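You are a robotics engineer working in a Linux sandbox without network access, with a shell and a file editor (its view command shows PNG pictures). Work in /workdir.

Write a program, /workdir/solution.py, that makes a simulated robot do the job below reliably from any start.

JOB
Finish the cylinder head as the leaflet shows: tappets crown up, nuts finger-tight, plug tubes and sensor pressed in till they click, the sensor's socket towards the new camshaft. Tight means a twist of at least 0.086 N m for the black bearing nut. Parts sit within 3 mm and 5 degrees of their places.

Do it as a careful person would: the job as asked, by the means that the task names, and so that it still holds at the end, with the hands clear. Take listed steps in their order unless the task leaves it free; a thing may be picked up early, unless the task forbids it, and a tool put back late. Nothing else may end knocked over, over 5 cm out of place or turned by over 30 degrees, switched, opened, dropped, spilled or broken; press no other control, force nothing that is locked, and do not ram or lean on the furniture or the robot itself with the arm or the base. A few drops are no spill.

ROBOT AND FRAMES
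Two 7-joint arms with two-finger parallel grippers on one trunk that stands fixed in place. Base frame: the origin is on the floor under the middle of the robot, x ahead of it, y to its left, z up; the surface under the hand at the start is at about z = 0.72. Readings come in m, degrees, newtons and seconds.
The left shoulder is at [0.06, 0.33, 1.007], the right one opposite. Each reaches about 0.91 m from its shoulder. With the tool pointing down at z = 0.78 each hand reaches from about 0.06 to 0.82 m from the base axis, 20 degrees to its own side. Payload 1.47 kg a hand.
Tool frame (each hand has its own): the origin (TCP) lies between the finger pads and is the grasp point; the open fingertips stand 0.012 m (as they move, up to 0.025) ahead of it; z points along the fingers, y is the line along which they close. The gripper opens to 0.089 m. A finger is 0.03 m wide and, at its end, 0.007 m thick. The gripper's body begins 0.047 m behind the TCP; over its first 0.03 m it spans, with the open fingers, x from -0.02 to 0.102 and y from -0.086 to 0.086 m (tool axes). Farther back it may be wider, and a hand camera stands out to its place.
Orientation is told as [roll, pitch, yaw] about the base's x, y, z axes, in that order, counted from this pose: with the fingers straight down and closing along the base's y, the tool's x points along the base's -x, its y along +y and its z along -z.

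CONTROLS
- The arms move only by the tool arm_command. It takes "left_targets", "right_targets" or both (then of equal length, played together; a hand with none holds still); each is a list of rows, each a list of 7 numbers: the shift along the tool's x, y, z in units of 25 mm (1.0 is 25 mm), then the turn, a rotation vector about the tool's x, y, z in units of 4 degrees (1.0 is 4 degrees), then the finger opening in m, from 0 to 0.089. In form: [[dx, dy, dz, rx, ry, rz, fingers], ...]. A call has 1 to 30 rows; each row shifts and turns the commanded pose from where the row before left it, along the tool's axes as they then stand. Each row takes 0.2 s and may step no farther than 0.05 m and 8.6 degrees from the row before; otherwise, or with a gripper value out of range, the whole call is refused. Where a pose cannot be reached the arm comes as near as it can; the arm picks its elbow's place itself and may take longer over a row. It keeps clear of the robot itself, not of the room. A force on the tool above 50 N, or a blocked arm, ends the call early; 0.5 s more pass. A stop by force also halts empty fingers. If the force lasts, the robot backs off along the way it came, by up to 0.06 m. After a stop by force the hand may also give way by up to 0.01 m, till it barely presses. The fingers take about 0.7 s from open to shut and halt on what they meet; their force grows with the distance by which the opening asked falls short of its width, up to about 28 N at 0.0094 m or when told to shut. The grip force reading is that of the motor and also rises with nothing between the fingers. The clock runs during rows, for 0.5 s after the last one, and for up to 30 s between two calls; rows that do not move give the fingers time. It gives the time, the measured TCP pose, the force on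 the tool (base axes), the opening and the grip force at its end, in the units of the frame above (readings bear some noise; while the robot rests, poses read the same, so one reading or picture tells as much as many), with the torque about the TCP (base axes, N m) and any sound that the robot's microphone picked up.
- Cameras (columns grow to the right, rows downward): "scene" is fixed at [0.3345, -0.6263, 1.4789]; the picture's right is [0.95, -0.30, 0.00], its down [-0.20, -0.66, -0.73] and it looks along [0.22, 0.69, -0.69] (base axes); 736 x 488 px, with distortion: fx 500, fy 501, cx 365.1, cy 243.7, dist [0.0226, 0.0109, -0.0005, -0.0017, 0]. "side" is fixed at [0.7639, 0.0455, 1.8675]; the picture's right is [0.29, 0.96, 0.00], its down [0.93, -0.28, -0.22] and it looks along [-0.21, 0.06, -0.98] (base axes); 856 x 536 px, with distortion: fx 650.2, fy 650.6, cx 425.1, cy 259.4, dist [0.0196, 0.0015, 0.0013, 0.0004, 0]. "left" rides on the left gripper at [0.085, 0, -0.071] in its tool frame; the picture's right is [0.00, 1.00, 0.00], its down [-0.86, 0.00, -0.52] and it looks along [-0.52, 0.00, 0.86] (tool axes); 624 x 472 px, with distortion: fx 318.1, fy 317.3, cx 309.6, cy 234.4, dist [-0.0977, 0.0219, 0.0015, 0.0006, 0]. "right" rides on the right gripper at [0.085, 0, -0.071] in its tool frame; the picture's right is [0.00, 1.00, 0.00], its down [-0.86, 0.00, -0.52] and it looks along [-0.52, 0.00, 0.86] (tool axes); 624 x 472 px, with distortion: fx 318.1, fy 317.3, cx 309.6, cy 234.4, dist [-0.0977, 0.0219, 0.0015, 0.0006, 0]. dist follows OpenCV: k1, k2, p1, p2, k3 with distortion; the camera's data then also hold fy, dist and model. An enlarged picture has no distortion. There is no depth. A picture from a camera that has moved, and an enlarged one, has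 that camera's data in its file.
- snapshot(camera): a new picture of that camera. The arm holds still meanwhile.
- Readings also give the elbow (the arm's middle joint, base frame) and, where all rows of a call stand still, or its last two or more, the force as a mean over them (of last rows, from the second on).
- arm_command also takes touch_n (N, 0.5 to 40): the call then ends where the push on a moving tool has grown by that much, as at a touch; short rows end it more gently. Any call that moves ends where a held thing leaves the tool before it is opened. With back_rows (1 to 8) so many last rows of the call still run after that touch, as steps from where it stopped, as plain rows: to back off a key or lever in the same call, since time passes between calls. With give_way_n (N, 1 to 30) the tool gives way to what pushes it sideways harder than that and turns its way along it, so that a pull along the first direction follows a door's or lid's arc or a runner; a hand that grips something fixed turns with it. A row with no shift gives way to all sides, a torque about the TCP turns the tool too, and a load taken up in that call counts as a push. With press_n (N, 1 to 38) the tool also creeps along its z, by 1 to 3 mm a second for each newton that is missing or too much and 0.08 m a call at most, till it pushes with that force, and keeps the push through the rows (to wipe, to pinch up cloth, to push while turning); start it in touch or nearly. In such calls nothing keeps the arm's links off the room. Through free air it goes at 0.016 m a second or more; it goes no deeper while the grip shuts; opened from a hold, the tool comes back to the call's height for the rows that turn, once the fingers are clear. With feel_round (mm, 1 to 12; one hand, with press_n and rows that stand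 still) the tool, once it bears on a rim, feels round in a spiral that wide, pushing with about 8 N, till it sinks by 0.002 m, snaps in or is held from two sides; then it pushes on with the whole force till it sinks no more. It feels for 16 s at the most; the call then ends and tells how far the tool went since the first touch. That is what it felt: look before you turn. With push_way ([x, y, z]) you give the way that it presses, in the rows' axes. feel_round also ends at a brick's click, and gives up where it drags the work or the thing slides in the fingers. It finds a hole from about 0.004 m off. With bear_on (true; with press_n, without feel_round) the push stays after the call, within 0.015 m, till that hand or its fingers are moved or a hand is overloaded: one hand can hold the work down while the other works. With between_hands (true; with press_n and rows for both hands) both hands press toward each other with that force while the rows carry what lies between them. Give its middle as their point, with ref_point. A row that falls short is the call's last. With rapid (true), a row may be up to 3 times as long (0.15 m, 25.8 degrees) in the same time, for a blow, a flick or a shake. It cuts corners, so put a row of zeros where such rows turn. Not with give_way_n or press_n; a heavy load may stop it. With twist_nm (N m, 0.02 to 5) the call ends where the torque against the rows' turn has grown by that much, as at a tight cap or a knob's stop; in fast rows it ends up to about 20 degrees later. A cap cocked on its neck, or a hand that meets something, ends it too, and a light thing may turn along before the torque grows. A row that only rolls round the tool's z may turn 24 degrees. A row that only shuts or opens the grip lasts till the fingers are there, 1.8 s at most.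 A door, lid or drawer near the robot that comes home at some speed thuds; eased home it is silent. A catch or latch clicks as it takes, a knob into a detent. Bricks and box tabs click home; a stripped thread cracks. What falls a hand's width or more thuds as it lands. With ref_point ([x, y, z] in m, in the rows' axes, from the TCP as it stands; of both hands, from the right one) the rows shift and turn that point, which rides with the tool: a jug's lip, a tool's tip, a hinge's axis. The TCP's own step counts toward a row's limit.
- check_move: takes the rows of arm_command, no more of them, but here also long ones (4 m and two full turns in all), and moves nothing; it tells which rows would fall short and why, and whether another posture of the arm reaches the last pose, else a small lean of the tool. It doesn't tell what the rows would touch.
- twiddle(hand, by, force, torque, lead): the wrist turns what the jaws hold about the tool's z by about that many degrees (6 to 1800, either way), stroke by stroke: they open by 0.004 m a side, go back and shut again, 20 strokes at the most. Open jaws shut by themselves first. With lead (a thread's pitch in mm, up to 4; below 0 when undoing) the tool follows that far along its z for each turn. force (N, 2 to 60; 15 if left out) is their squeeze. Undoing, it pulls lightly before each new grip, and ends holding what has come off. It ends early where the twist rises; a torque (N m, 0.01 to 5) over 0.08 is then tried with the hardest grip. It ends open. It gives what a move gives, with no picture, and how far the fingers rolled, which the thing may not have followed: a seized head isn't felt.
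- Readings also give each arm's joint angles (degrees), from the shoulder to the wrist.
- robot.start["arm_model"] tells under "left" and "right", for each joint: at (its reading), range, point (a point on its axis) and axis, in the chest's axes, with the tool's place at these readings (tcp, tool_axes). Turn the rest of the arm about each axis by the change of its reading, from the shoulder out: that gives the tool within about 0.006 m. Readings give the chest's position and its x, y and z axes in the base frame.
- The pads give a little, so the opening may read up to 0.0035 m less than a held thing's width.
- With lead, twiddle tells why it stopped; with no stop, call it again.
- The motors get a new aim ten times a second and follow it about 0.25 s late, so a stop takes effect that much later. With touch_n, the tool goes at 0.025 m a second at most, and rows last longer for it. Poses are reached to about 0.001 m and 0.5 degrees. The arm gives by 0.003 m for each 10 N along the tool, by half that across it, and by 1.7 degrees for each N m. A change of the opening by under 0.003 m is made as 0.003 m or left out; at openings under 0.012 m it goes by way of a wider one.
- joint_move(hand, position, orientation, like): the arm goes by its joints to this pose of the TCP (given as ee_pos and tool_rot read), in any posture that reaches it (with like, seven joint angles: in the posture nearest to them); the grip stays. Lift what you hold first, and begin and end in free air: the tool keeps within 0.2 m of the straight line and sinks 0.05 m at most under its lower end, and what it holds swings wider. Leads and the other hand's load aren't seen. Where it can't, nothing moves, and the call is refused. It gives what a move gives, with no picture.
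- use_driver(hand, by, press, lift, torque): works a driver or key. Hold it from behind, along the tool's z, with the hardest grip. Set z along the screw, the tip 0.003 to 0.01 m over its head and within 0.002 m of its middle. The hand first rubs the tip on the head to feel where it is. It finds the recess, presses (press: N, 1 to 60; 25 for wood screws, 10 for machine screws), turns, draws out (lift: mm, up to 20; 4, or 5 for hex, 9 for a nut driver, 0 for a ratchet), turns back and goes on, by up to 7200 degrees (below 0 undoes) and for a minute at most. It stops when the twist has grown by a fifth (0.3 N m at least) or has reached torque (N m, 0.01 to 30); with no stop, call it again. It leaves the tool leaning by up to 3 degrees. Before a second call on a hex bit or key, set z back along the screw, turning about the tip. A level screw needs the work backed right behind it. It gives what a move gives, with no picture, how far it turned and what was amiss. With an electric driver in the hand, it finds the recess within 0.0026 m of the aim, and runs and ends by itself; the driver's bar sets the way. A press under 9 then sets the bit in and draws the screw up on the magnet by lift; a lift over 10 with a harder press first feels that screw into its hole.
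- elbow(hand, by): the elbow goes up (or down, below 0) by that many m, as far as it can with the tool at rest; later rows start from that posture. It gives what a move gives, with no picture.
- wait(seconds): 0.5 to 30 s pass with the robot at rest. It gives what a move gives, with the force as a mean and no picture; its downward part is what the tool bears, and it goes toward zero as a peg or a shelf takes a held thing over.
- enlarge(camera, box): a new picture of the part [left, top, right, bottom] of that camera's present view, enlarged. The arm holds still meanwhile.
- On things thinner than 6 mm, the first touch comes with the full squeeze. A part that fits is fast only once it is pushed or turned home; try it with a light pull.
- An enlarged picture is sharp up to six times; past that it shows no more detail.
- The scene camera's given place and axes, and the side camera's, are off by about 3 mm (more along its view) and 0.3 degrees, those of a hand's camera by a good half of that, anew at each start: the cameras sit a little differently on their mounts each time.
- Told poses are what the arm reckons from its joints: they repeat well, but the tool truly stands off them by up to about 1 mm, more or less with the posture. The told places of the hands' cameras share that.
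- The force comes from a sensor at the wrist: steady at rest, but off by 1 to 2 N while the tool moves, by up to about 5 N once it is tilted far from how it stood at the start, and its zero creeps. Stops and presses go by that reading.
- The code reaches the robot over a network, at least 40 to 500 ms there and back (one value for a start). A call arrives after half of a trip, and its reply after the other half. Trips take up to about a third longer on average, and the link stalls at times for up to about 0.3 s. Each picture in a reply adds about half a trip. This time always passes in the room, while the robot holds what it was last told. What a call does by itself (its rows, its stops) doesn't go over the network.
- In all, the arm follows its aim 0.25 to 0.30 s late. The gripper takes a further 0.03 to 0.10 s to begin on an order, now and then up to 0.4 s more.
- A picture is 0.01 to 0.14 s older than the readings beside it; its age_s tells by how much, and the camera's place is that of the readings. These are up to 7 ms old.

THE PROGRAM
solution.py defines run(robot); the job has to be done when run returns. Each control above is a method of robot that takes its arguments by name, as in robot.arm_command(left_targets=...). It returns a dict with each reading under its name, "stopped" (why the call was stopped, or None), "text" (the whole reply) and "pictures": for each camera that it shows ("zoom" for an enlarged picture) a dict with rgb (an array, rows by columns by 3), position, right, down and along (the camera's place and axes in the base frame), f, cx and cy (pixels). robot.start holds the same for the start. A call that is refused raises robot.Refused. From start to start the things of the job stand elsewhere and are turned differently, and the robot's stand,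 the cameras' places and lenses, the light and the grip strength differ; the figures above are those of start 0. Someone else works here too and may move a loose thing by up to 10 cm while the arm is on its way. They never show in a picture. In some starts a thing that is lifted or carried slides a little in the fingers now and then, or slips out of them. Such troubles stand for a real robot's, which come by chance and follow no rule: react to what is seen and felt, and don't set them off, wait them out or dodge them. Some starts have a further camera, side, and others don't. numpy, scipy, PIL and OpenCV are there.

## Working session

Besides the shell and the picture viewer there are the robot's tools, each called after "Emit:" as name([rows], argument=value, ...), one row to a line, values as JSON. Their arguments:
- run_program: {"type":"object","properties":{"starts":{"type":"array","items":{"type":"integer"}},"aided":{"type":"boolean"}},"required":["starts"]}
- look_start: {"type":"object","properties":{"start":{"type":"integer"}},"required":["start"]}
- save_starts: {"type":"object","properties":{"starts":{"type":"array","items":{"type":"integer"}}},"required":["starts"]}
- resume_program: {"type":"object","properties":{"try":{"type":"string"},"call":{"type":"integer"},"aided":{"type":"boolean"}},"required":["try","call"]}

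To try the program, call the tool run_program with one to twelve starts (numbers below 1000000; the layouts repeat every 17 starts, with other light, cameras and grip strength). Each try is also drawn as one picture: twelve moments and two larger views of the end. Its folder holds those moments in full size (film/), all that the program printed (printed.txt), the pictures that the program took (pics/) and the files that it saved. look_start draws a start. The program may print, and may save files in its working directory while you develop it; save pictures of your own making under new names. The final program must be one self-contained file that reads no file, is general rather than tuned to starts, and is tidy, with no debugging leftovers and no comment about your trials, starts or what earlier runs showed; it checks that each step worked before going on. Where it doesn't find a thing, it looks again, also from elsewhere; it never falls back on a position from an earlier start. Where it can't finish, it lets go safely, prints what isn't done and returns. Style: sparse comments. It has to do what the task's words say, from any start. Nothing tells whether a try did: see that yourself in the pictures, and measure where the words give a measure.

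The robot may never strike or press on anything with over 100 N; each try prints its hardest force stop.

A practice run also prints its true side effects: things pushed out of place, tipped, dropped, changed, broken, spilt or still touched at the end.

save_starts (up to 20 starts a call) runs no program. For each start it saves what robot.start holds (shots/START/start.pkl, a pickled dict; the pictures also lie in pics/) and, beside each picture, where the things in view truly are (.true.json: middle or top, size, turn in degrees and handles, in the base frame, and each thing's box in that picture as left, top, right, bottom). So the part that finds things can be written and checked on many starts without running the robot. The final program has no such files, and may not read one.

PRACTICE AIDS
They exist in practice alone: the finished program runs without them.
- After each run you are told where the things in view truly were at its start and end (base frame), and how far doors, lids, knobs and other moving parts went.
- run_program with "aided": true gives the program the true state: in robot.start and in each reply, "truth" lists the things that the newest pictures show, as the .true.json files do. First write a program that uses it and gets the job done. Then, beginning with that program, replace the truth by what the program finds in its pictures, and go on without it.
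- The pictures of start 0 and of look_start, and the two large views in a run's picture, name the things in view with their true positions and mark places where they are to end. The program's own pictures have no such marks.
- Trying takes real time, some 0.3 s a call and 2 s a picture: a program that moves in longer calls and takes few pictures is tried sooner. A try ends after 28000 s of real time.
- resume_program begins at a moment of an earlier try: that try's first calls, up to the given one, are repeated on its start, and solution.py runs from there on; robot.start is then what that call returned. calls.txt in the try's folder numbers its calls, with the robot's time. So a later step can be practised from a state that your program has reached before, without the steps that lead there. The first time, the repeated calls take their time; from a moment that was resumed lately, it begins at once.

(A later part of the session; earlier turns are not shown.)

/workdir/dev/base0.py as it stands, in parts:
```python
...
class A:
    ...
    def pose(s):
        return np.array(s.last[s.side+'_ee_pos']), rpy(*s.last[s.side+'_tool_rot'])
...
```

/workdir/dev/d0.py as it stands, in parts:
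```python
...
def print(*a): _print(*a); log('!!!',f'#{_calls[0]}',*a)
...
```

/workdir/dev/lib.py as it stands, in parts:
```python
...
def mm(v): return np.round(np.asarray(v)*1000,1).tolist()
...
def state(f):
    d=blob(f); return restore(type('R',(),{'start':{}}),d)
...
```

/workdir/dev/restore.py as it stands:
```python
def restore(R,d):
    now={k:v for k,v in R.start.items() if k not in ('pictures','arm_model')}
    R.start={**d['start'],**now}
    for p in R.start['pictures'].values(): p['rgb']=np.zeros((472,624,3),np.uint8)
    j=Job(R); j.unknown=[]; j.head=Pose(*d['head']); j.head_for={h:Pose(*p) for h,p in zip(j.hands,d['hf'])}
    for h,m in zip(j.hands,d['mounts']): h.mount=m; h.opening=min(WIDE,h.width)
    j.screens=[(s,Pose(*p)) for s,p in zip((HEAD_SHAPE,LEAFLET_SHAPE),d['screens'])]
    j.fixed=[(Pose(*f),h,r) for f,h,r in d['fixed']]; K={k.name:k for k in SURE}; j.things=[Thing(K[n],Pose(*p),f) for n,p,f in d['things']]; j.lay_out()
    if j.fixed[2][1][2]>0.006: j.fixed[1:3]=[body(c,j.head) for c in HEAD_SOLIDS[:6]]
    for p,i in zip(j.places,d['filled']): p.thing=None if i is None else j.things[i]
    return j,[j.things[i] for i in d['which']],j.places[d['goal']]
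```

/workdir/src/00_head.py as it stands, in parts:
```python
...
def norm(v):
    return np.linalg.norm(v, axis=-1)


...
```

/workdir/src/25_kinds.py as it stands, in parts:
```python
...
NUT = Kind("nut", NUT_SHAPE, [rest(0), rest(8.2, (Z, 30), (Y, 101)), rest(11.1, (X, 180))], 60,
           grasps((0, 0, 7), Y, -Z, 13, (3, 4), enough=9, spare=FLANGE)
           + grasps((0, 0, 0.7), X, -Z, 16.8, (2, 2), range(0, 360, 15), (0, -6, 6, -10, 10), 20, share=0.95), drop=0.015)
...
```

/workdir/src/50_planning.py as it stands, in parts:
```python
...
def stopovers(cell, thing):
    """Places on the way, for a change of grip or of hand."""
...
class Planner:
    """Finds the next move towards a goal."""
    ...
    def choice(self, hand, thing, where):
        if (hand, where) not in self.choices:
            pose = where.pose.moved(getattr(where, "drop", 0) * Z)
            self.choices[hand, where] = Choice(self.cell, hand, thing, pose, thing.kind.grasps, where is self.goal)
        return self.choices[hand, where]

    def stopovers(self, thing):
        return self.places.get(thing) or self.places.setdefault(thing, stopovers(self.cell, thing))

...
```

```bash
cd /workdir/dev; cat > a.py <<'E'
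from lib import *
j,th,goal=state('../runs/035_start54/state16_1145.pkl'); t=th[0]; pl=Planner(j,goal); G=NUT.grasps
print(len(G.widths),[(w,int((G.widths==w).sum())) for w in np.unique(G.widths)], t.pose.R.round(2).tolist(), mm(t.pose.p))
for h in j.hands:
    c=pl.choice(h,t,t); ok=np.isfinite(c.costs); print(h.side,'take',ok.sum(),np.unique(G.widths[ok]), sorted({round(np.degrees(np.arccos(-G.poses.R[k][2,2]))) for k in np.flatnonzero(ok)}))
    c=pl.choice(h,t,goal); ok=np.isfinite(c.costs); print('  goal',ok.sum(),np.unique(G.widths[ok]))
h=j.right
for p in pl.stopovers(t)[:60]:
    c=pl.choice(h,t,p); ok=np.isfinite(c.costs)
    if norm(p.pose.p-pl.stopovers(t)[0].pose.p)<0.02: print(round(p.pose.R[2,2],1),p.drop,ok.sum(),sorted({(round(G.widths[k]*1000),round(np.degrees(np.arccos(-G.poses.R[k][2,2])))) for k in np.flatnonzero(ok)}))
E
python3 a.py | cut -c1-260 | head -20; grep -n "NUT = " -A3 ../src/25_kinds.py
```

```text
840 [(np.float64(0.013000000000000001), 120), (np.float64(0.016800000000000002), 720)] [[0.02, -0.2, -0.98], [-0.39, -0.9, 0.18], [-0.92, 0.38, -0.1]] [511.4, -282.2, 729.3]
left take 2 [0.02] [60]
  goal 90 [0.01]
right take 6 [0.02] [90, 105, 120]
  goal 85 [0.01]
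1.0 0 76 [(13, 0), (13, 7), (13, 15), (13, 30), (13, 45)]
1.0 0.015 271 [(13, 0), (13, 7), (13, 15), (13, 30), (13, 45), (17, 0), (17, 15), (17, 30), (17, 45), (17, 60)]
1.0 0 76 [(13, 0), (13, 7), (13, 15), (13, 30), (13, 45)]
1.0 0.015 271 [(13, 0), (13, 7), (13, 15), (13, 30), (13, 45), (17, 0), (17, 15), (17, 30), (17, 45), (17, 60)]
-0.2 0 39 [(17, 60), (17, 75), (17, 90), (17, 105), (17, 120), (17, 135), (17, 150)]
-0.2 0.015 389 [(17, 45), (17, 60), (17, 75), (17, 90), (17, 105), (17, 120), (17, 135), (17, 150)]
-0.2 0 12 [(17, 90), (17, 105)]
-0.2 0.015 51 [(17, 90), (17, 105)]
-0.2 0 38 [(17, 60), (17, 75), (17, 90), (17, 105), (17, 120), (17, 135), (17, 150)]
-0.2 0.015 390 [(17, 45), (17, 60), (17, 75), (17, 90), (17, 105), (17, 120), (17, 135), (17, 150)]
-0.2 0 40 [(17, 45), (17, 60), (17, 75), (17, 90), (17, 105), (17, 120), (17, 135), (17, 150)]
-0.2 0.015 414 [(17, 45), (17, 60), (17, 75), (17, 90), (17, 105), (17, 120), (17, 135), (17, 150)]
-0.2 0 38 [(17, 60), (17, 75), (17, 90), (17, 105), (17, 120), (17, 135)]
-0.2 0.015 370 [(17, 60), (17, 75), (17, 90), (17, 105), (17, 120), (17, 135), (17, 150)]
-0.2 0 9 [(17, 105)]
145:NUT = Kind("nut", NUT_SHAPE, [rest(0), rest(8.2, (Z, 30), (Y, 101)), rest(11.1, (X, 180))], 60,
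146-           grasps((0, 0, 7), Y, -Z, 13, (3, 4), enough=9, spare=FLANGE)
147-           + grasps((0, 0, 0.7), X, -Z, 16.8, (2, 2), range(0, 360, 15), (0, -6, 6, -10, 10), 20, share=0.95), drop=0.015)
148-TUBE = Kind("plug tube", TUBE_SHAPE, [rest(12.4, (Y, 88.6)), rest(0), rest(64, (X, 180))], 0,
```

```bash
cd /workdir; for f in runs/03[1-5]_*/log.txt; do awk -v f=$(dirname $f|cut -c6-) '/^#[0-9]+ [A-Z]/{k=$2$3; from=$0; sub(/.*from /,"",from); sub(/ grasp.*/,"",from); via=($0~/via/)} /CHAOS/{at=$3$4$5} /left the tool/{match($0,/p\[[^]]*\]/); at="N" substr($0,RSTART+1,RLENGTH-1)} /slipped out/{w=1} w&&/examine.*True/{match($0,/True \[[^]]*\]/); s=substr($0,RSTART+5,RLENGTH-5); if(k~/PLUG/) print f,k,via,from,"drop",at,"->",s; w=0} w&&/SKIP/{if(k~/PLUG/) print f,k,via,from,"drop",at,"LOST"; w=0}' $f; done | sed 's/\.[0-9]//g' | cut -c1-150; grep -A3 "^#20[0-9][0-9] PLUG" runs/035_start54/log.txt | cut -c1-200 | tail -4; grep -B3 -A1 "#407 Trying" runs/035_start65/log.txt | cut -c1-150;  awk '/^#5[0-9][0-9] BEARING CAP 9/{n++} n>=1&&/examine|CHAOS|BEARING|SKIP/' runs/035_start65/log.txt | head -12 | cut -c1-140
```

```text
033_start62 PLUGTUBE 1 [643, 306, 733] drop N[600, 321, 791] -> [599, 280, 733]
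035_start54 PLUGTUBE 0 [510, 377, 752] drop [552,156,911] -> [719, 322, 733]
035_start54 PLUGTUBE 1 [774, 388, 733] drop [746,397,772] -> [741, 391, 733]
035_start54 PLUGTUBE 1 [510, 398, 733] drop N[530, 487, 793] -> [471, 530, 733]
035_start54 PLUGTUBE 1 [397, 266, 732] drop [399,272,834] LOST
035_start65 PLUGTUBE 1 [562, 294, 733] drop [548,293,773] -> [566, 296, 733]
035_start65 PLUGTUBE 1 [610, 382, 733] drop [599,375,772] -> [575, 374, 733]
#2027 PLUG TUBE 19 left cost 6.0 from [397.4, 266.2, 732.7] grasp [-22.4, 0.0, 19.7] [0.0, 75.0, 0.0] via plug tube [510.4, 365.9, 732.4] z0.0 drop0 drag0 plan 55s T3689
  #2031 pick q=0.61 [-1.5, -0.4, 0.0] [0.0, 0.0, -0.5]
  #2035 carry (34, 886.7, 794.9, 795.1)
     #2037 arm_c l 2  p[402.4, 284.7, 856.8] r[3.3, -14.2, -108.6] F[-3.1, -2.2, 2.4] M[0.34, -0.52, 0.12] w32.5 e-1 thud  
  #396 pick q=0.71 [-0.1, -0.4, 0.0] [0.0, 0.0, -0.0]
  #403 carry (20, 894.6, 784.5, 894.6)
  CHAOS at [449.9, -54.3, 873.7]
!!! #407 Trying again: a bearing cap slipped out of the fingers.
  #413 sits q=0.23 [-0.0, -0.0, 0.6] [1.0, 0.6, -0.1]
#503 BEARING CAP 9 right cost 4.9 from [633.8, 6.0, 730.0] grasp [0.0, 10.1, 26.2] [123.7, 123.7, -7.6]  plan 1s T837
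  CHAOS at [658.3, -240.0, 844.2]
  #533 examine bearing cap True [661.7, -232.8, 730.0] moved [0.0, -0.2, 0.0] z [0.0, 0.0, 1.0] {1.0: 0.71, 0.0: 0.29, -1.0: 0.34, 0.5: 0.13
  #542 examine bearing cap True [571.6, -113.6, 731.8] moved [-2.6, 5.9, 1.8] z [0.0, 1.0, -0.02] {1.0: 0.27, 0.0: 0.49, -1.0: 0.34, 0.5: 0.
  #575 examine bearing cap False [431.9, -110.4, 802.6] moved [13.6, -31.1, 4.6] z [0.01, -0.99, 0.14] {0.0: 0.3, 1.0: 0.28, -1.0: 0.18, -0.
  #581 examine bearing cap True [438.1, -115.5, 731.7] moved [-0.5, 4.8, 1.7] z [0.74, -0.01, -0.67] {1.0: 0.29, 0.0: 0.42, -1.0: 0.41, 0.5:
  #590 examine bearing cap False [591.5, 152.0, 804.6] moved [-19.0, -8.2, 4.5] z [0.04, 0.02, 1.0] {-1.0: 0.31, 1.0: 0.35, 0.0: 0.15} 3
#590 BEARING CAP 9 right cost 6.0 from [661.7, -232.8, 730.0] grasp [0.0, -4.0, 25.0] [127.3, 127.3, 0.0]  plan 1s T1029
  #653 examine bearing cap True [524.6, 209.9, 726.8] moved [-16.9, -7.8, -3.2] z [-0.0, -1.0, -0.01] {1.0: 0.34, 0.0: 0.6, -1.0: 0.29} 3
  #659 examine bearing cap False [591.7, 168.4, 783.9] moved [-18.6, -9.1, -16.2] z [-0.04, -0.03, 1.0] {-1.0: 0.29, 1.0: 0.43, 0.0: 0.16, 0
  #670 examine bearing cap False [575.9, 211.4, 764.8] moved [2.0, -6.6, 34.8] z [0.68, -0.01, 0.73] {1.0: 0.34, 0.0: 0.37, -1.0: 0.33, 0.5:
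  #703 examine bearing cap False [589.3, -72.4, 783.5] moved [-19.7, 5.7, -16.5] z [-1.0, 0.01, -0.03] {1.0: 0.37, 0.0: 0.38, -1.0: 0.26, 0.
```

```bash
cd /workdir && wc -l src/*.py
```

```text
    95 src/00_head.py
   123 src/05_shapes.py
   232 src/10_arm.py
   111 src/20_room.py
   151 src/25_kinds.py
   135 src/30_view.py
   111 src/35_search.py
   313 src/40_cell.py
   246 src/50_planning.py
   362 src/60_job.py
  1879 total
```

```bash
cd /workdir && cat src/25_kinds.py src/50_planning.py
```

```text
PITCH, THREAD, FIRST_TURN, TIGHT = 1.25, 0.0075, 120, 0.125
LEANS = sorted({*range(0, 360, 15), *[a + b for a in range(0, 360, 90) for b in (-7, 7)]})


def is_red(c):
    return (c[..., 0] > 1.7 * c[..., 1] + 6) & (c[..., 0] > 1.7 * c[..., 2] + 6)


def is_blue(c):
    return (c[..., 2] > 1.9 * c[..., 0] + 6) & (c[..., 2] > 1.3 * c[..., 1])


def is_wood(c):
    return (c[..., 0] > 1.6 * c[..., 2] + 6) & (c[..., 1] > 1.15 * c[..., 2]) & ~is_red(c)


def rest(height, *turns):
    """How a part lies on the bench: the height of its origin in mm and the turns that lay it down."""
    R = np.eye(3)
    for axis, degrees in turns:
        R = rot(axis, degrees) @ R
    return Pose([0, 0, BENCH + height * MM], R)


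def grasps(middle, closing, approach, width, face, leans=LEANS, shifts=(0, -4, 4, -8, 8), enough=14, least=4, share=0.0, spare=()):
    """Ways to take two faces (half sizes, mm) between the pads, but not the spots to spare."""
    axes = np.array([np.cross(closing, approach), closing, approach]).T
    spots = np.array([(x, 0, z) for x in np.arange(-face[0], face[0] + 0.1) for z in np.arange(-face[1], face[1] + 0.1)])
    rows = []
    for lean in leans:
        turn = rot(Y, lean)
        (x, _, z), (spare_x, _, spare_z) = (spots @ turn).T, (np.reshape(spare, (-1, 3)) @ turn).T
        for shift, depth in itertools.product(shifts, np.arange(z.min() + 4, min(z.min() + 36, z.max() + 9), 1.5)):
            covered = (np.abs(x - shift) < 14.5) & (z < depth) & (z > depth - 28)
            span = norm(np.ptp(spots[covered], axis=0)) if covered.any() else 0
            if span >= least and covered.mean() >= share and not np.any((np.abs(spare_x - shift) < 15.5) & (spare_z < depth)):
                off_middle = norm(spots[covered].mean(0)) + norm(vec(x[covered].mean() - shift, z[covered].mean() - depth + 9))
                tip = vec(shift, 0, depth - tip_reach(width * MM) / MM)
                rows.append((vec(*middle) * MM + axes @ turn @ tip * MM, axes @ turn, width * MM,
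                             6 * (1 - min(span / enough, 1)) + 0.06 * off_middle + 0.05 * abs(shift)))
    return rows


class Grasps:
    """Tool poses in a part's frame, with their widths and costs."""

    def __init__(self, rows):
        p, R, self.widths, self.costs = map(np.array, zip(*rows))
        self.poses, self.rows = Pose(p, R), rows


def clear_of_camshaft(rows):
    return [row for row in rows if CAM_SHAPE.gap(placed(hand_balls(row[2] + 0.006, row[2]), Pose(*row[:2])[None]))[0] > 0.001]


def lobe_grasps(roll, sign):
    """By the lobe at the camshaft's centre of mass."""
    closing, approach, nose = rot(Y, roll) @ X, rot(Y, roll) @ -Z, rot(Y, -210) @ (14 * X)
    out = max(14.7, 7.5 + abs(nose @ closing))
    down = nose @ approach * (out > 14.7)
    middle = 23 * Y + np.sign(nose @ closing) * (out - 14.7) / 2 * closing + down / 2 * approach
    rows = grasps(middle, sign * closing, approach, round(14.7 + out), (6, abs(down) / 2 + 3), (0, -15, 15), (-4, 4), 30, 11)
    enough = max(0, down) + 4  # short of the nose, the pads roll the shaft
    return [(p, R, width, cost + 0.3 * abs(down) + 1.5 * max(0, enough - (p + tip_reach(width) * R[:, 2]) @ approach / MM))
            for p, R, width, cost in rows[::2 if abs(down) > 8 else 1]]


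def drag_grasps(pose):
    """By the shaft or the sprocket, for drawing a camshaft that lies at this pose along the bench."""
    rows, across = [], unit(np.cross(Y, pose.R[2]))
    for sign, roll in itertools.product((1, -1), (0, -7, 7, -14, 14, -20, 20)):
        closing, approach = rot(Y, roll) @ across, rot(Y, roll) @ np.cross(Y, across)
        for y, width in ((-128, 22), (-82, 24), (0, 24), (134, 22)):
            rows += grasps(y * Y, sign * closing, approach, width, (8, 0), range(-50, 51, 10), (0, -8, 8), 16, 5)
    for sign, roll in itertools.product((1, -1), range(-60, 61, 10)):
        approach = rot(Y, roll) @ np.cross(Y, across)
        rows += grasps(161.5 * Y - 19 * approach, sign * Y, approach, 7, (6, 6), (0,), (0,), 16, 12)
    return Grasps(clear_of_camshaft([row for row in rows if (pose @ (row[0] + row[1][:, 2] * tip_reach(row[2])))[2] > BENCH]))


def pinches(kind, pose):
    """Plain grips from above across a part that lies at this pose, however askew or hemmed in."""
    rows, solid = [], np.vstack(kind.shape.solids)
    for yaw, bearing, lean in itertools.product(range(0, 360, 10), range(-50, 51, 25), (0, 5, 8, 11, 15, 21, 30)):
        axes = pose.R.T @ rot(rot(Z, bearing) @ -Y, lean) @ tool_axes(yaw)
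        corners = solid @ axes
        one, other = [corners[across > across.max() - 0.0045].mean(0) for across in (corners[:, 1], -corners[:, 1])]
        width = 0.002 * np.ceil(np.ptp(corners[:, 1]) / 0.002)
        skew, middle = norm((one - other)[::2]) / width, (one + other) / 2
        middle[1], top = corners[:, 1].min() + np.ptp(corners[:, 1]) / 2, corners[:, 2].min() - middle[2]
        rows += [(axes @ (middle + [shift, 0, depth - tip_reach(width)]), axes, width,
                  20 * skew + 100 * abs(shift) - 400 * depth + 0.3 * np.degrees(abs(pose.R[2] @ axes[:, 1])))
                 for shift in (0, -0.005, 0.005, -0.01, 0.01) for depth in (min(0, top + 0.009), 0.003, 0.007)
                 if skew < 0.5 and width < 0.08 and (lean or not bearing)]
    return Grasps(rows)


class Kind:
    """period: after how many degrees about its z the part looks the same (0: always)."""

    def __init__(self, name, shape, rests, period, ways=(), colour=None, drop=0.0):
        self.name, self.shape, self.period, self.colour, self.drop = name, shape, period, colour, drop
        self.rests = self.lies = rests
        corners = np.vstack(shape.solids)
        self.middle, half = (corners.max(0) + corners.min(0)) / 2, np.ptp(corners, axis=0) / 2
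        self.radius = norm(corners - self.middle).max()
        thick, long = np.sort(half)[1], np.eye(3)[half.argmax()] * half.max()
        self.balls = np.array([[*(self.middle + s * long * (1 - 0.7 * thick / half.max())), 1.1 * thick]
                               for s in np.linspace(-1, 1, 1 + int(2 * half.max() / thick))])
        self.alike = self.seatings = Pose(R=rot(Z, np.arange(0, 360, period or 15)))
        self.doubts = Pose(R=rot(Z, (0, -20, 20) if period == 60 else (0,)))
        self.grasps = Grasps(ways) if ways else None

    def askew(self, pose, eye):
        """Poses that one picture might confuse with this one."""
        middle, tilt = pose @ self.middle, min(28, np.degrees(0.008 / self.radius))
        turns = rot(rot(Z, np.arange(0, 360, 60)) @ X, tilt) @ pose.R
        if self.radius > 0.1:
            turns = np.concatenate([turns, pose.R @ rot(Y, np.arange(20, 360, 20))])
        return [*Pose(middle - turns @ self.middle, turns), *pose.moved(np.outer((-0.008, 0.006, 0.013, 0.022), unit(eye - middle)))]

    def looks_right(self, views, pose):
        if self.colour is None:
            return True
        test, points = self.colour[0], pose @ (self.colour[1] * MM)
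        return any(np.mean(test(view.colours(points)) & view.shows(points)) > 0.3 for view in views)


TAPPET = Kind("tappet", TAPPET_SHAPE, [rest(0), rest(14, (Y, 90)), rest(24, (X, 180))], 0,
              grasps((0, 0, 12), Y, -Z, 28, (0, 11), enough=10), drop=0.005)
SENSOR = Kind("sensor", SENSOR_SHAPE, [rest(11, (X, 90)), rest(11, (X, -90)), rest(15.3, (X, 180)), rest(12, (Y, 90))], 360,
              [way for s in (1, -1) for way in grasps((0, 0, 7.6), s * Y, -Z, 22, (10, 6), enough=20)
               + grasps((-7.2, 0, 7.6), s * X, -Z, 38.4, (6, 4))
               + grasps((0, 0, 0.8), s * Z, Y, 29, (4, 4), range(0, 360, 15), (0, -8, 8), 28, share=0.95)],
              (is_blue, brick((-24, -17), (-3, 3), (5, 10))))
CAMSHAFT = Kind("camshaft", CAM_SHAPE, [rest(20.3, (Y, roll), (X, 2.4)) for roll in (0, -120, -150, -180, -210, -240)], 360,
                clear_of_camshaft([way for sign in (1, -1) for roll in range(0, 360, 10) for way in lobe_grasps(roll, sign)]))
CAMSHAFT.seatings = Pose(R=rot(Y, (0, 120, 240)))
CAMSHAFT.lies, SENSOR.lies = [rest(30), *CAMSHAFT.rests], [*SENSOR.rests, rest(20)]
CAP = Kind("bearing cap", CAP_SHAPE, [rest(0), rest(8, (X, 90)), rest(20.1, (X, 180))], 180,
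           grasps((0, 0, 10), X, -Z, 60, (7, 9), enough=18) + grasps((0, 0, 10), Y, -Z, 16, (20, 9), enough=30), drop=0.008)
FLANGE = [(x, 0, 5.2) for x in (-5, 0, 5)]
NUT = Kind("nut", NUT_SHAPE, [rest(0), rest(8.2, (Z, 30), (Y, 101)), rest(11.1, (X, 180))], 60,
           grasps((0, 0, 7), Y, -Z, 13, (3, 4), enough=9, spare=FLANGE)
           + grasps((0, 0, 0.7), X, -Z, 16.8, (2, 2), range(0, 360, 15), (0, -6, 6, -10, 10), 20, share=0.95), drop=0.015)
TUBE = Kind("plug tube", TUBE_SHAPE, [rest(12.4, (Y, 88.6)), rest(0), rest(64, (X, 180))], 0,
            grasps((0, 0, 34), Y, -Z, 25, (0, 30), enough=20) + grasps((0, 0, 32), Z, -X, 64, (8, 8), (0,)),
            (is_red, ring(12, 61, n=12)))
BLOCK = Kind("block", BLOCK_SHAPE, [rest(0)], 90, colour=(is_wood, ring(14, 20, n=12)))


# ---------------------------------------------------------------- choosing grasps

class Place:
    """Where a part is to be put; entry is how far it goes in there, drop how far above it may be let go."""

    def __init__(self, kind, pose, entry=0.0, drop=0.0, path=None):
        self.kind, self.pose, self.entry, self.drop, self.path, self.thing = kind, pose, entry, drop, path, None
        self.in_block = kind is SENSOR and not entry and pose.R[2, 2] > 0.999
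        self.hover = max(entry + 0.02, BENCH + 0.145 - pose.p[2]) if entry else 0.04

    def holds(self, pose, proud=0.0):
        axes = [1] if self.kind is CAMSHAFT else [2] if self.kind.period < 180 else [0, 2]
        off = pose.p - self.pose.p
        return norm(off - np.clip(off[2], 0, proud) * Z) < 0.003 and norm((pose.R - self.pose.R).T[axes]).max() < np.radians(4.5)


class Choice:
    """For each of the grasps of a thing: what it costs the hand at this pose, and the room that it leaves."""

    def __init__(self, cell, hand, thing, pose, ways, fitting=False, askew=False):
        kind, bodies = thing.kind, cell.obstacles([thing], floor=False) + cell.parked_arm(cell.other(hand))
        turns = kind.seatings if fitting else Pose()[None] if askew else kind.alike
        tools = (pose @ turns)[:, None] @ ways.poses[None]
        lean, cant = np.degrees(np.arccos(np.clip(-tools.R[..., 2, 2], -1, 1))), np.degrees(np.abs(tools.R[..., 2, 1]))
        costs = np.where((lean < (23 if fitting else 63)) & (cant < 23), (0.3 if fitting else 0.04) * lean + 0.2 * cant, np.inf)
        if fitting:
            costs += 4 * np.abs((cell.head.inv @ (tools.p + 0.085 * tools.R[..., 0]))[..., 1] - 0.04)
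            costs += (kind is NUT) * 1000 * norm(ways.poses.p[:, :2]) + (kind is CAMSHAFT) * 3 * (turns.R[:, 2:, 2] < 0.9)
        rooms = np.zeros(costs.shape)
        for width in np.unique(ways.widths):
            balls = hand_balls(width + 0.004, width)
            lowest = (tools.R[..., 2, :] @ balls[:8, :3].T).min(-1) + tools.p[..., 2] - BENCH
            costs[(ways.widths == width) & (lowest < 0.0018)] = np.inf
            chosen = np.isfinite(costs) & (ways.widths == width)
            if chosen.any():
                spheres = placed(balls, tools[chosen])
                rooms[chosen] = np.minimum(*[clearance(spheres + [0, 0, up, 0], bodies, 0.008) for up in (0, 0.012)])
                costs[chosen] += 300 * np.maximum(0, 0.004 - lowest[chosen])
                costs[chosen] += np.where((spheres[:, 8:, 2] - spheres[:, 8:, 3]).min(1) < BENCH + 0.001, np.inf, 0)
        costs += np.where(rooms < (-0.002 if askew else 0.0007), np.inf, (0.008 - rooms) ** 2 / 0.0035 ** 2)
        chosen = np.isfinite(costs)
        if chosen.any():
            costs[chosen] += self.strain(hand.chain, tools[chosen], bodies)
        if fitting and kind in (SENSOR, NUT, TUBE) and not hand.stands_upright(pose.p):
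            costs += np.inf
        if fitting and kind is NUT and (chosen := np.isfinite(costs)).any():
            turned = Pose(pose.p) @ Pose(R=rot(Z, -FIRST_TURN)) @ Pose(-pose.p) @ tools[chosen]
            before, after = [hand.chain.solve(poses)[0][:, 6] for poses in (tools[chosen], turned)]
            costs[chosen] += np.where(np.abs(after - before) < np.pi, self.strain(hand.chain, turned, bodies), np.inf)
        costs += cell.doubt * (cell.dice.random() + cell.dice.random(costs.shape))
        best = costs.argmin(0), np.arange(costs.shape[1])
        self.hand, self.pose, self.ways = hand, pose, ways
        self.costs, self.rooms, self.turns = costs[best], rooms[best], turns[best[0]]

    @staticmethod
    def strain(chain, tools, bodies):
        """What it costs the arm to work at these poses; like ones are solved only once."""
        stretch = np.maximum(0.66, norm(tools.p - 0.3 * tools.R[..., 2] - chain.shoulder))
        keys = np.round(np.c_[tools.p / 0.03, 20 * tools.R.reshape(-1, 9), stretch / 0.003]).astype(int)
        _, first, back = np.unique(keys, axis=0, return_index=True, return_inverse=True)
        q, slack = chain.solve(tools[first])
        slack = np.minimum(slack, chain.solve(tools[first].moved(0.05 * Z), q)[1])
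        roll = np.abs(np.degrees(q[:, 6]))
        barred = (slack < 1) | (roll > 167) | (clearance(chain.balls(q), bodies) < 0.02)
        return np.where(barred, np.inf, 0.25 * np.maximum(0, 15 - slack) + 0.02 * np.maximum(0, roll - 100))[back.ravel()]

    def opening(self, k):
        return min(WIDE, self.ways.widths[k] + 2 * np.clip(self.rooms[k] / 2 + 0.002, 0.0025, 0.006))

    def rule_out(self, k):
        poses = self.ways.poses
        self.costs[(angle_between(poses.R, poses.R[k]) < 10) & (norm(poses.p - poses.p[k]) < 0.012)] = np.inf


class Move:
    """One hand takes a thing by one grasp and puts it in a place."""

    def __init__(self, thing, place, begin, end):
        costs = begin.costs + end.costs + begin.ways.costs
        self.thing, self.place, self.begin, self.end, self.k = thing, place, begin, end, costs.argmin()
        self.hand, self.cost = begin.hand, costs[self.k] + 6 * (place.drop > 0) + 5 * norm(end.pose.p - begin.pose.p)
        self.makeshift = begin.ways is not thing.kind.grasps
        self.drags = place.path is not None

    def prepare(self, cell):
        """Works out the details. False, and the grasp is ruled out, if the arm cannot come and go."""
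        k, thing, hand = self.k, self.thing, copy.copy(self.hand)
        self.grasp, self.width = self.begin.ways.poses[k], self.begin.ways.widths[k]
        self.pick_turn, self.place_turn = self.begin.turns[k], self.end.turns[k]
        self.pick_opening, self.place_opening = self.begin.opening(k), self.end.opening(k)
        bodies = cell.obstacles([thing]) + cell.parked_arm(cell.other(self.hand))
        hand.aim, hand.grip = cell.parking(self.hand), self.grasp
        hand.q = hand.chain.solve(hand.aim[None])[0][0]
        for choice, pose, hover in ((self.begin, thing.pose, 0.04), (self.end, self.place.pose, self.place.hover)):
            tool = pose @ choice.turns[k] @ self.grasp
            hand.held, hand.opening, hand.width = None, choice.opening(k), self.width
            way = tool.moved(np.linspace(0.015, hover + 0.02, 8)[:, None] * Z)
            q, slack = hand.chain.solve(way)
            free = slack.min() > -4 and slack[0] > 1 and clearance(hand.balls(way, q), bodies).min() > min(0, choice.rooms[k])
            hand.held = None if self.drags else thing
            if not free or plan_route(hand, tool.moved(hover * Z), bodies) is None:
                choice.rule_out(k)
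                return False
        return True


def stopovers(cell, thing):
    """Places on the way, for a change of grip or of hand."""
    kind, bodies = thing.kind, cell.obstacles([thing], floor=False)
    xs, ys = np.meshgrid(np.arange(NEAR_EDGE + 0.06, 0.15, 0.02), np.arange(-0.5, 0.5, 0.02))
    spots = cell.head @ np.c_[xs.ravel(), ys.ravel(), np.zeros(xs.size)] * [1, 1, 0]
    far = np.array([norm((spots - hand.chain.shoulder)[:, :2]) for hand in cell.hands])
    wishes = [far.max(0), np.abs(far.min(0) - 0.45) + 0.3 * norm((spots - thing.middle)[:, :2])]
    places = [Place(kind, Pose(block.pose @ (0.02 * Z), rot(Z, yaw)))
              for block in cell.loose(BLOCK) for yaw in range(0, 360, 45) if kind is SENSOR]
    as_it_lies = [Pose(thing.pose.p * Z, thing.pose.R)] if kind is CAMSHAFT and thing.pose.p[2] < BENCH + 0.023 else []
    for lie in kind.rests + as_it_lies:
        upright = abs(lie.R[2, 2]) > 0.99 and kind is not CAMSHAFT
        for yaw in range(0, (kind.period or 1) if upright else 360, 45):
            pose = Pose(R=rot(Z, yaw)) @ lie
            poses = pose.moved(spots - (pose @ kind.middle) * [1, 1, 0])
            balls = placed(kind.balls, poses)
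            room = clearance(balls, bodies, 0.075)
            room[(cell.head.inv @ balls[..., :3])[..., 0].min(1) < NEAR_EDGE + 0.045] = 0
            for wish in wishes:
                costs = wish - 3 * room + 9 * (room < 0.02) + 2 * np.maximum(0, 0.34 - spots[:, 0])
                for _ in range(1 + upright):
                    k = costs.argmin()
                    places += [Place(kind, poses[k], drop=drop) for drop in sorted({0, kind.drop}) if room[k] >= 0.02]
                    costs[norm(spots - spots[k]) < 0.12] += 4
    return places


class Planner:
    """Finds the next move towards a goal."""

    def __init__(self, cell, goal):
        self.cell, self.goal, self.choices, self.places, self.makeshift = cell, goal, {}, {}, None

    def choice(self, hand, thing, where):
        if (hand, where) not in self.choices:
            pose = where.pose.moved(getattr(where, "drop", 0) * Z)
            self.choices[hand, where] = Choice(self.cell, hand, thing, pose, thing.kind.grasps, where is self.goal)
        return self.choices[hand, where]

    def stopovers(self, thing):
        return self.places.get(thing) or self.places.setdefault(thing, stopovers(self.cell, thing))

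    def links(self, thing, begin, ends):
        """Moves from a thing or a place to the ends, each with the cost of all that is left to do."""
        for hand, (end, ahead) in itertools.product(self.cell.hands, ends.items()):
            if np.isfinite(self.choice(hand, thing, end).costs.min()):
                move = Move(thing, end, self.choice(hand, thing, begin), self.choice(hand, thing, end))
                if np.isfinite(move.cost):
                    yield move.cost + ahead, move

    def can_take(self, thing):
        return any(np.isfinite(self.choice(hand, thing, thing).costs.min()) for hand in self.cell.hands)

    def direct(self, things):
        return [link for thing in things for link in self.links(thing, thing, {self.goal: 0})]

    def by_stopovers(self, things):
        """With as few changes of grip on the bench as can be."""
        for thing in filter(self.can_take, things):
            ahead, places = {self.goal: 0}, self.stopovers(thing)
            for _ in range(3):
                takes = {place: min((cost for cost, _ in self.links(thing, place, ahead)), default=np.inf)
                         for place in places if not place.drop}
                costs = {place: cost for taken, cost in takes.items() if np.isfinite(cost)
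                         for place in places if np.array_equal(place.pose.p, taken.pose.p)
                         and np.array_equal(place.pose.R, taken.pose.R)}
                ahead = dict(sorted(costs.items(), key=lambda item: item[1])[:60])
                if links := list(self.links(thing, thing, ahead)):
                    return links
        return []

    def by_dragging(self, things):
        """Draws the camshaft lengthwise, or swings it round one end, to where it can be taken up."""
        thing, cell, pose = things[0], self.cell, things[0].pose
        if thing.kind is CAMSHAFT and self.makeshift is None:
            self.makeshift, ways, bodies = [], drag_grasps(pose), cell.obstacles([thing], floor=False)
            balls = np.array([(0, y, 0, 15) for y in range(-130, 141, 15)] + [(0, 161, 0, 22)]) * MM
            tight = min(0, clearance(placed(balls, pose[None]), bodies)[0]) - 0.003
            begins, steps = [Choice(cell, hand, thing, pose, ways) for hand in cell.hands], np.arange(1, 15)
            for sign, pivot in itertools.product((1, -1), (0, -0.105, 0.161)):
                axis = Pose(pose @ (pivot * Y))
                path = (axis @ Pose(R=rot(Z, 6 * sign * steps)) @ axis.inv @ pose if pivot
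                        else pose.moved(0.025 * sign * steps[:, None] * unit(pose.R[:, 1] * [1, 1, 0])))
                unfit = np.where(np.sign(pivot) * (ways.poses.p[:, 1] - 0.023) > 0, np.inf, 0)
                worst = [begin.costs + unfit for begin in begins]
                for n in steps[np.cumprod(clearance(placed(balls, path), bodies) >= tight) > 0]:
                    place = Place(CAMSHAFT, path[n - 1], path=path[:n])
                    for k in [k for k in (0, 1) if np.isfinite(worst[k].min())]:
                        end = Choice(cell, begins[k].hand, thing, place.pose, ways)
                        end.costs = worst[k] = np.maximum(worst[k], end.costs)
                        taking = min((self.choice(hand, thing, place).costs + CAMSHAFT.grasps.costs).min() for hand in cell.hands)
                        self.makeshift.append((2 * taking + 0.25 * n, place, begins[k], end))
        return self.makeshifts(thing)

    def by_pinching(self, things):
        """Carries a part that no proper grasp fits out into the open."""
        thing, cell = things[0], self.cell
        if self.makeshift is None:
            self.makeshift, ways = [], pinches(thing.kind, thing.pose)
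            lowest = (thing.pose @ np.vstack(thing.kind.shape.solids))[:, 2].min()
            shifts = [[*(place.pose @ thing.kind.middle - thing.middle)[:2].round(3), BENCH - lowest]
                      for place in self.stopovers(thing) if not place.in_block]
            places = [Place(thing.kind, thing.pose.moved(shift)) for shift in np.unique(shifts, axis=0) if norm(shift) > 0.04]
            for hand in cell.hands:
                costs = Choice(cell, hand, thing, thing.pose, ways, askew=True).costs + ways.costs
                best = Grasps([ways.rows[k] for k in np.argsort(costs)[:200]])
                begin = Choice(cell, hand, thing, thing.pose, best, askew=True)
                self.makeshift += [(0, place, begin, Choice(cell, hand, thing, place.pose, best, askew=True)) for place in places]
        return self.makeshifts(thing)

    def makeshifts(self, thing):
        moves = [(cost, Move(thing, *move)) for cost, *move in self.makeshift or ()]
        return [(cost + move.cost, move) for cost, move in moves if np.isfinite(cost + move.cost)]

    def by_making_room(self, things):
        """Puts the nearest other part aside."""
        bodies = [b for thing in things for b in thing.bodies()]
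        gaps = {other: clearance(placed(other.kind.balls, other.pose[None]), bodies, 0.065)[0] for other in self.cell.things
                if other.kind.grasps and not other.fitted and (len(things) > 1 or other not in things)}
        for other in sorted(gaps, key=gaps.get):
            if gaps[other] < 0.06 and self.can_take(other):
                aside = {place: 0 for place in self.stopovers(other) if abs(place.pose.R[2, 2] - other.pose.R[2, 2]) < 0.2
                         and norm(place.pose.p - other.pose.p) > 0.05}
                if links := list(self.links(other, other, aside)):
                    return links
        return []


def plan_move(cell, things, goal):
    planner = Planner(cell, goal)
    for way in (planner.direct, planner.by_stopovers, planner.by_dragging, planner.by_making_room, planner.by_pinching):
        for _ in range(25):
            move = min(way(things), key=lambda link: link[0], default=(0, None))[1]
            if move is None:
                break
            if move.prepare(cell):
                return move
    return None
```

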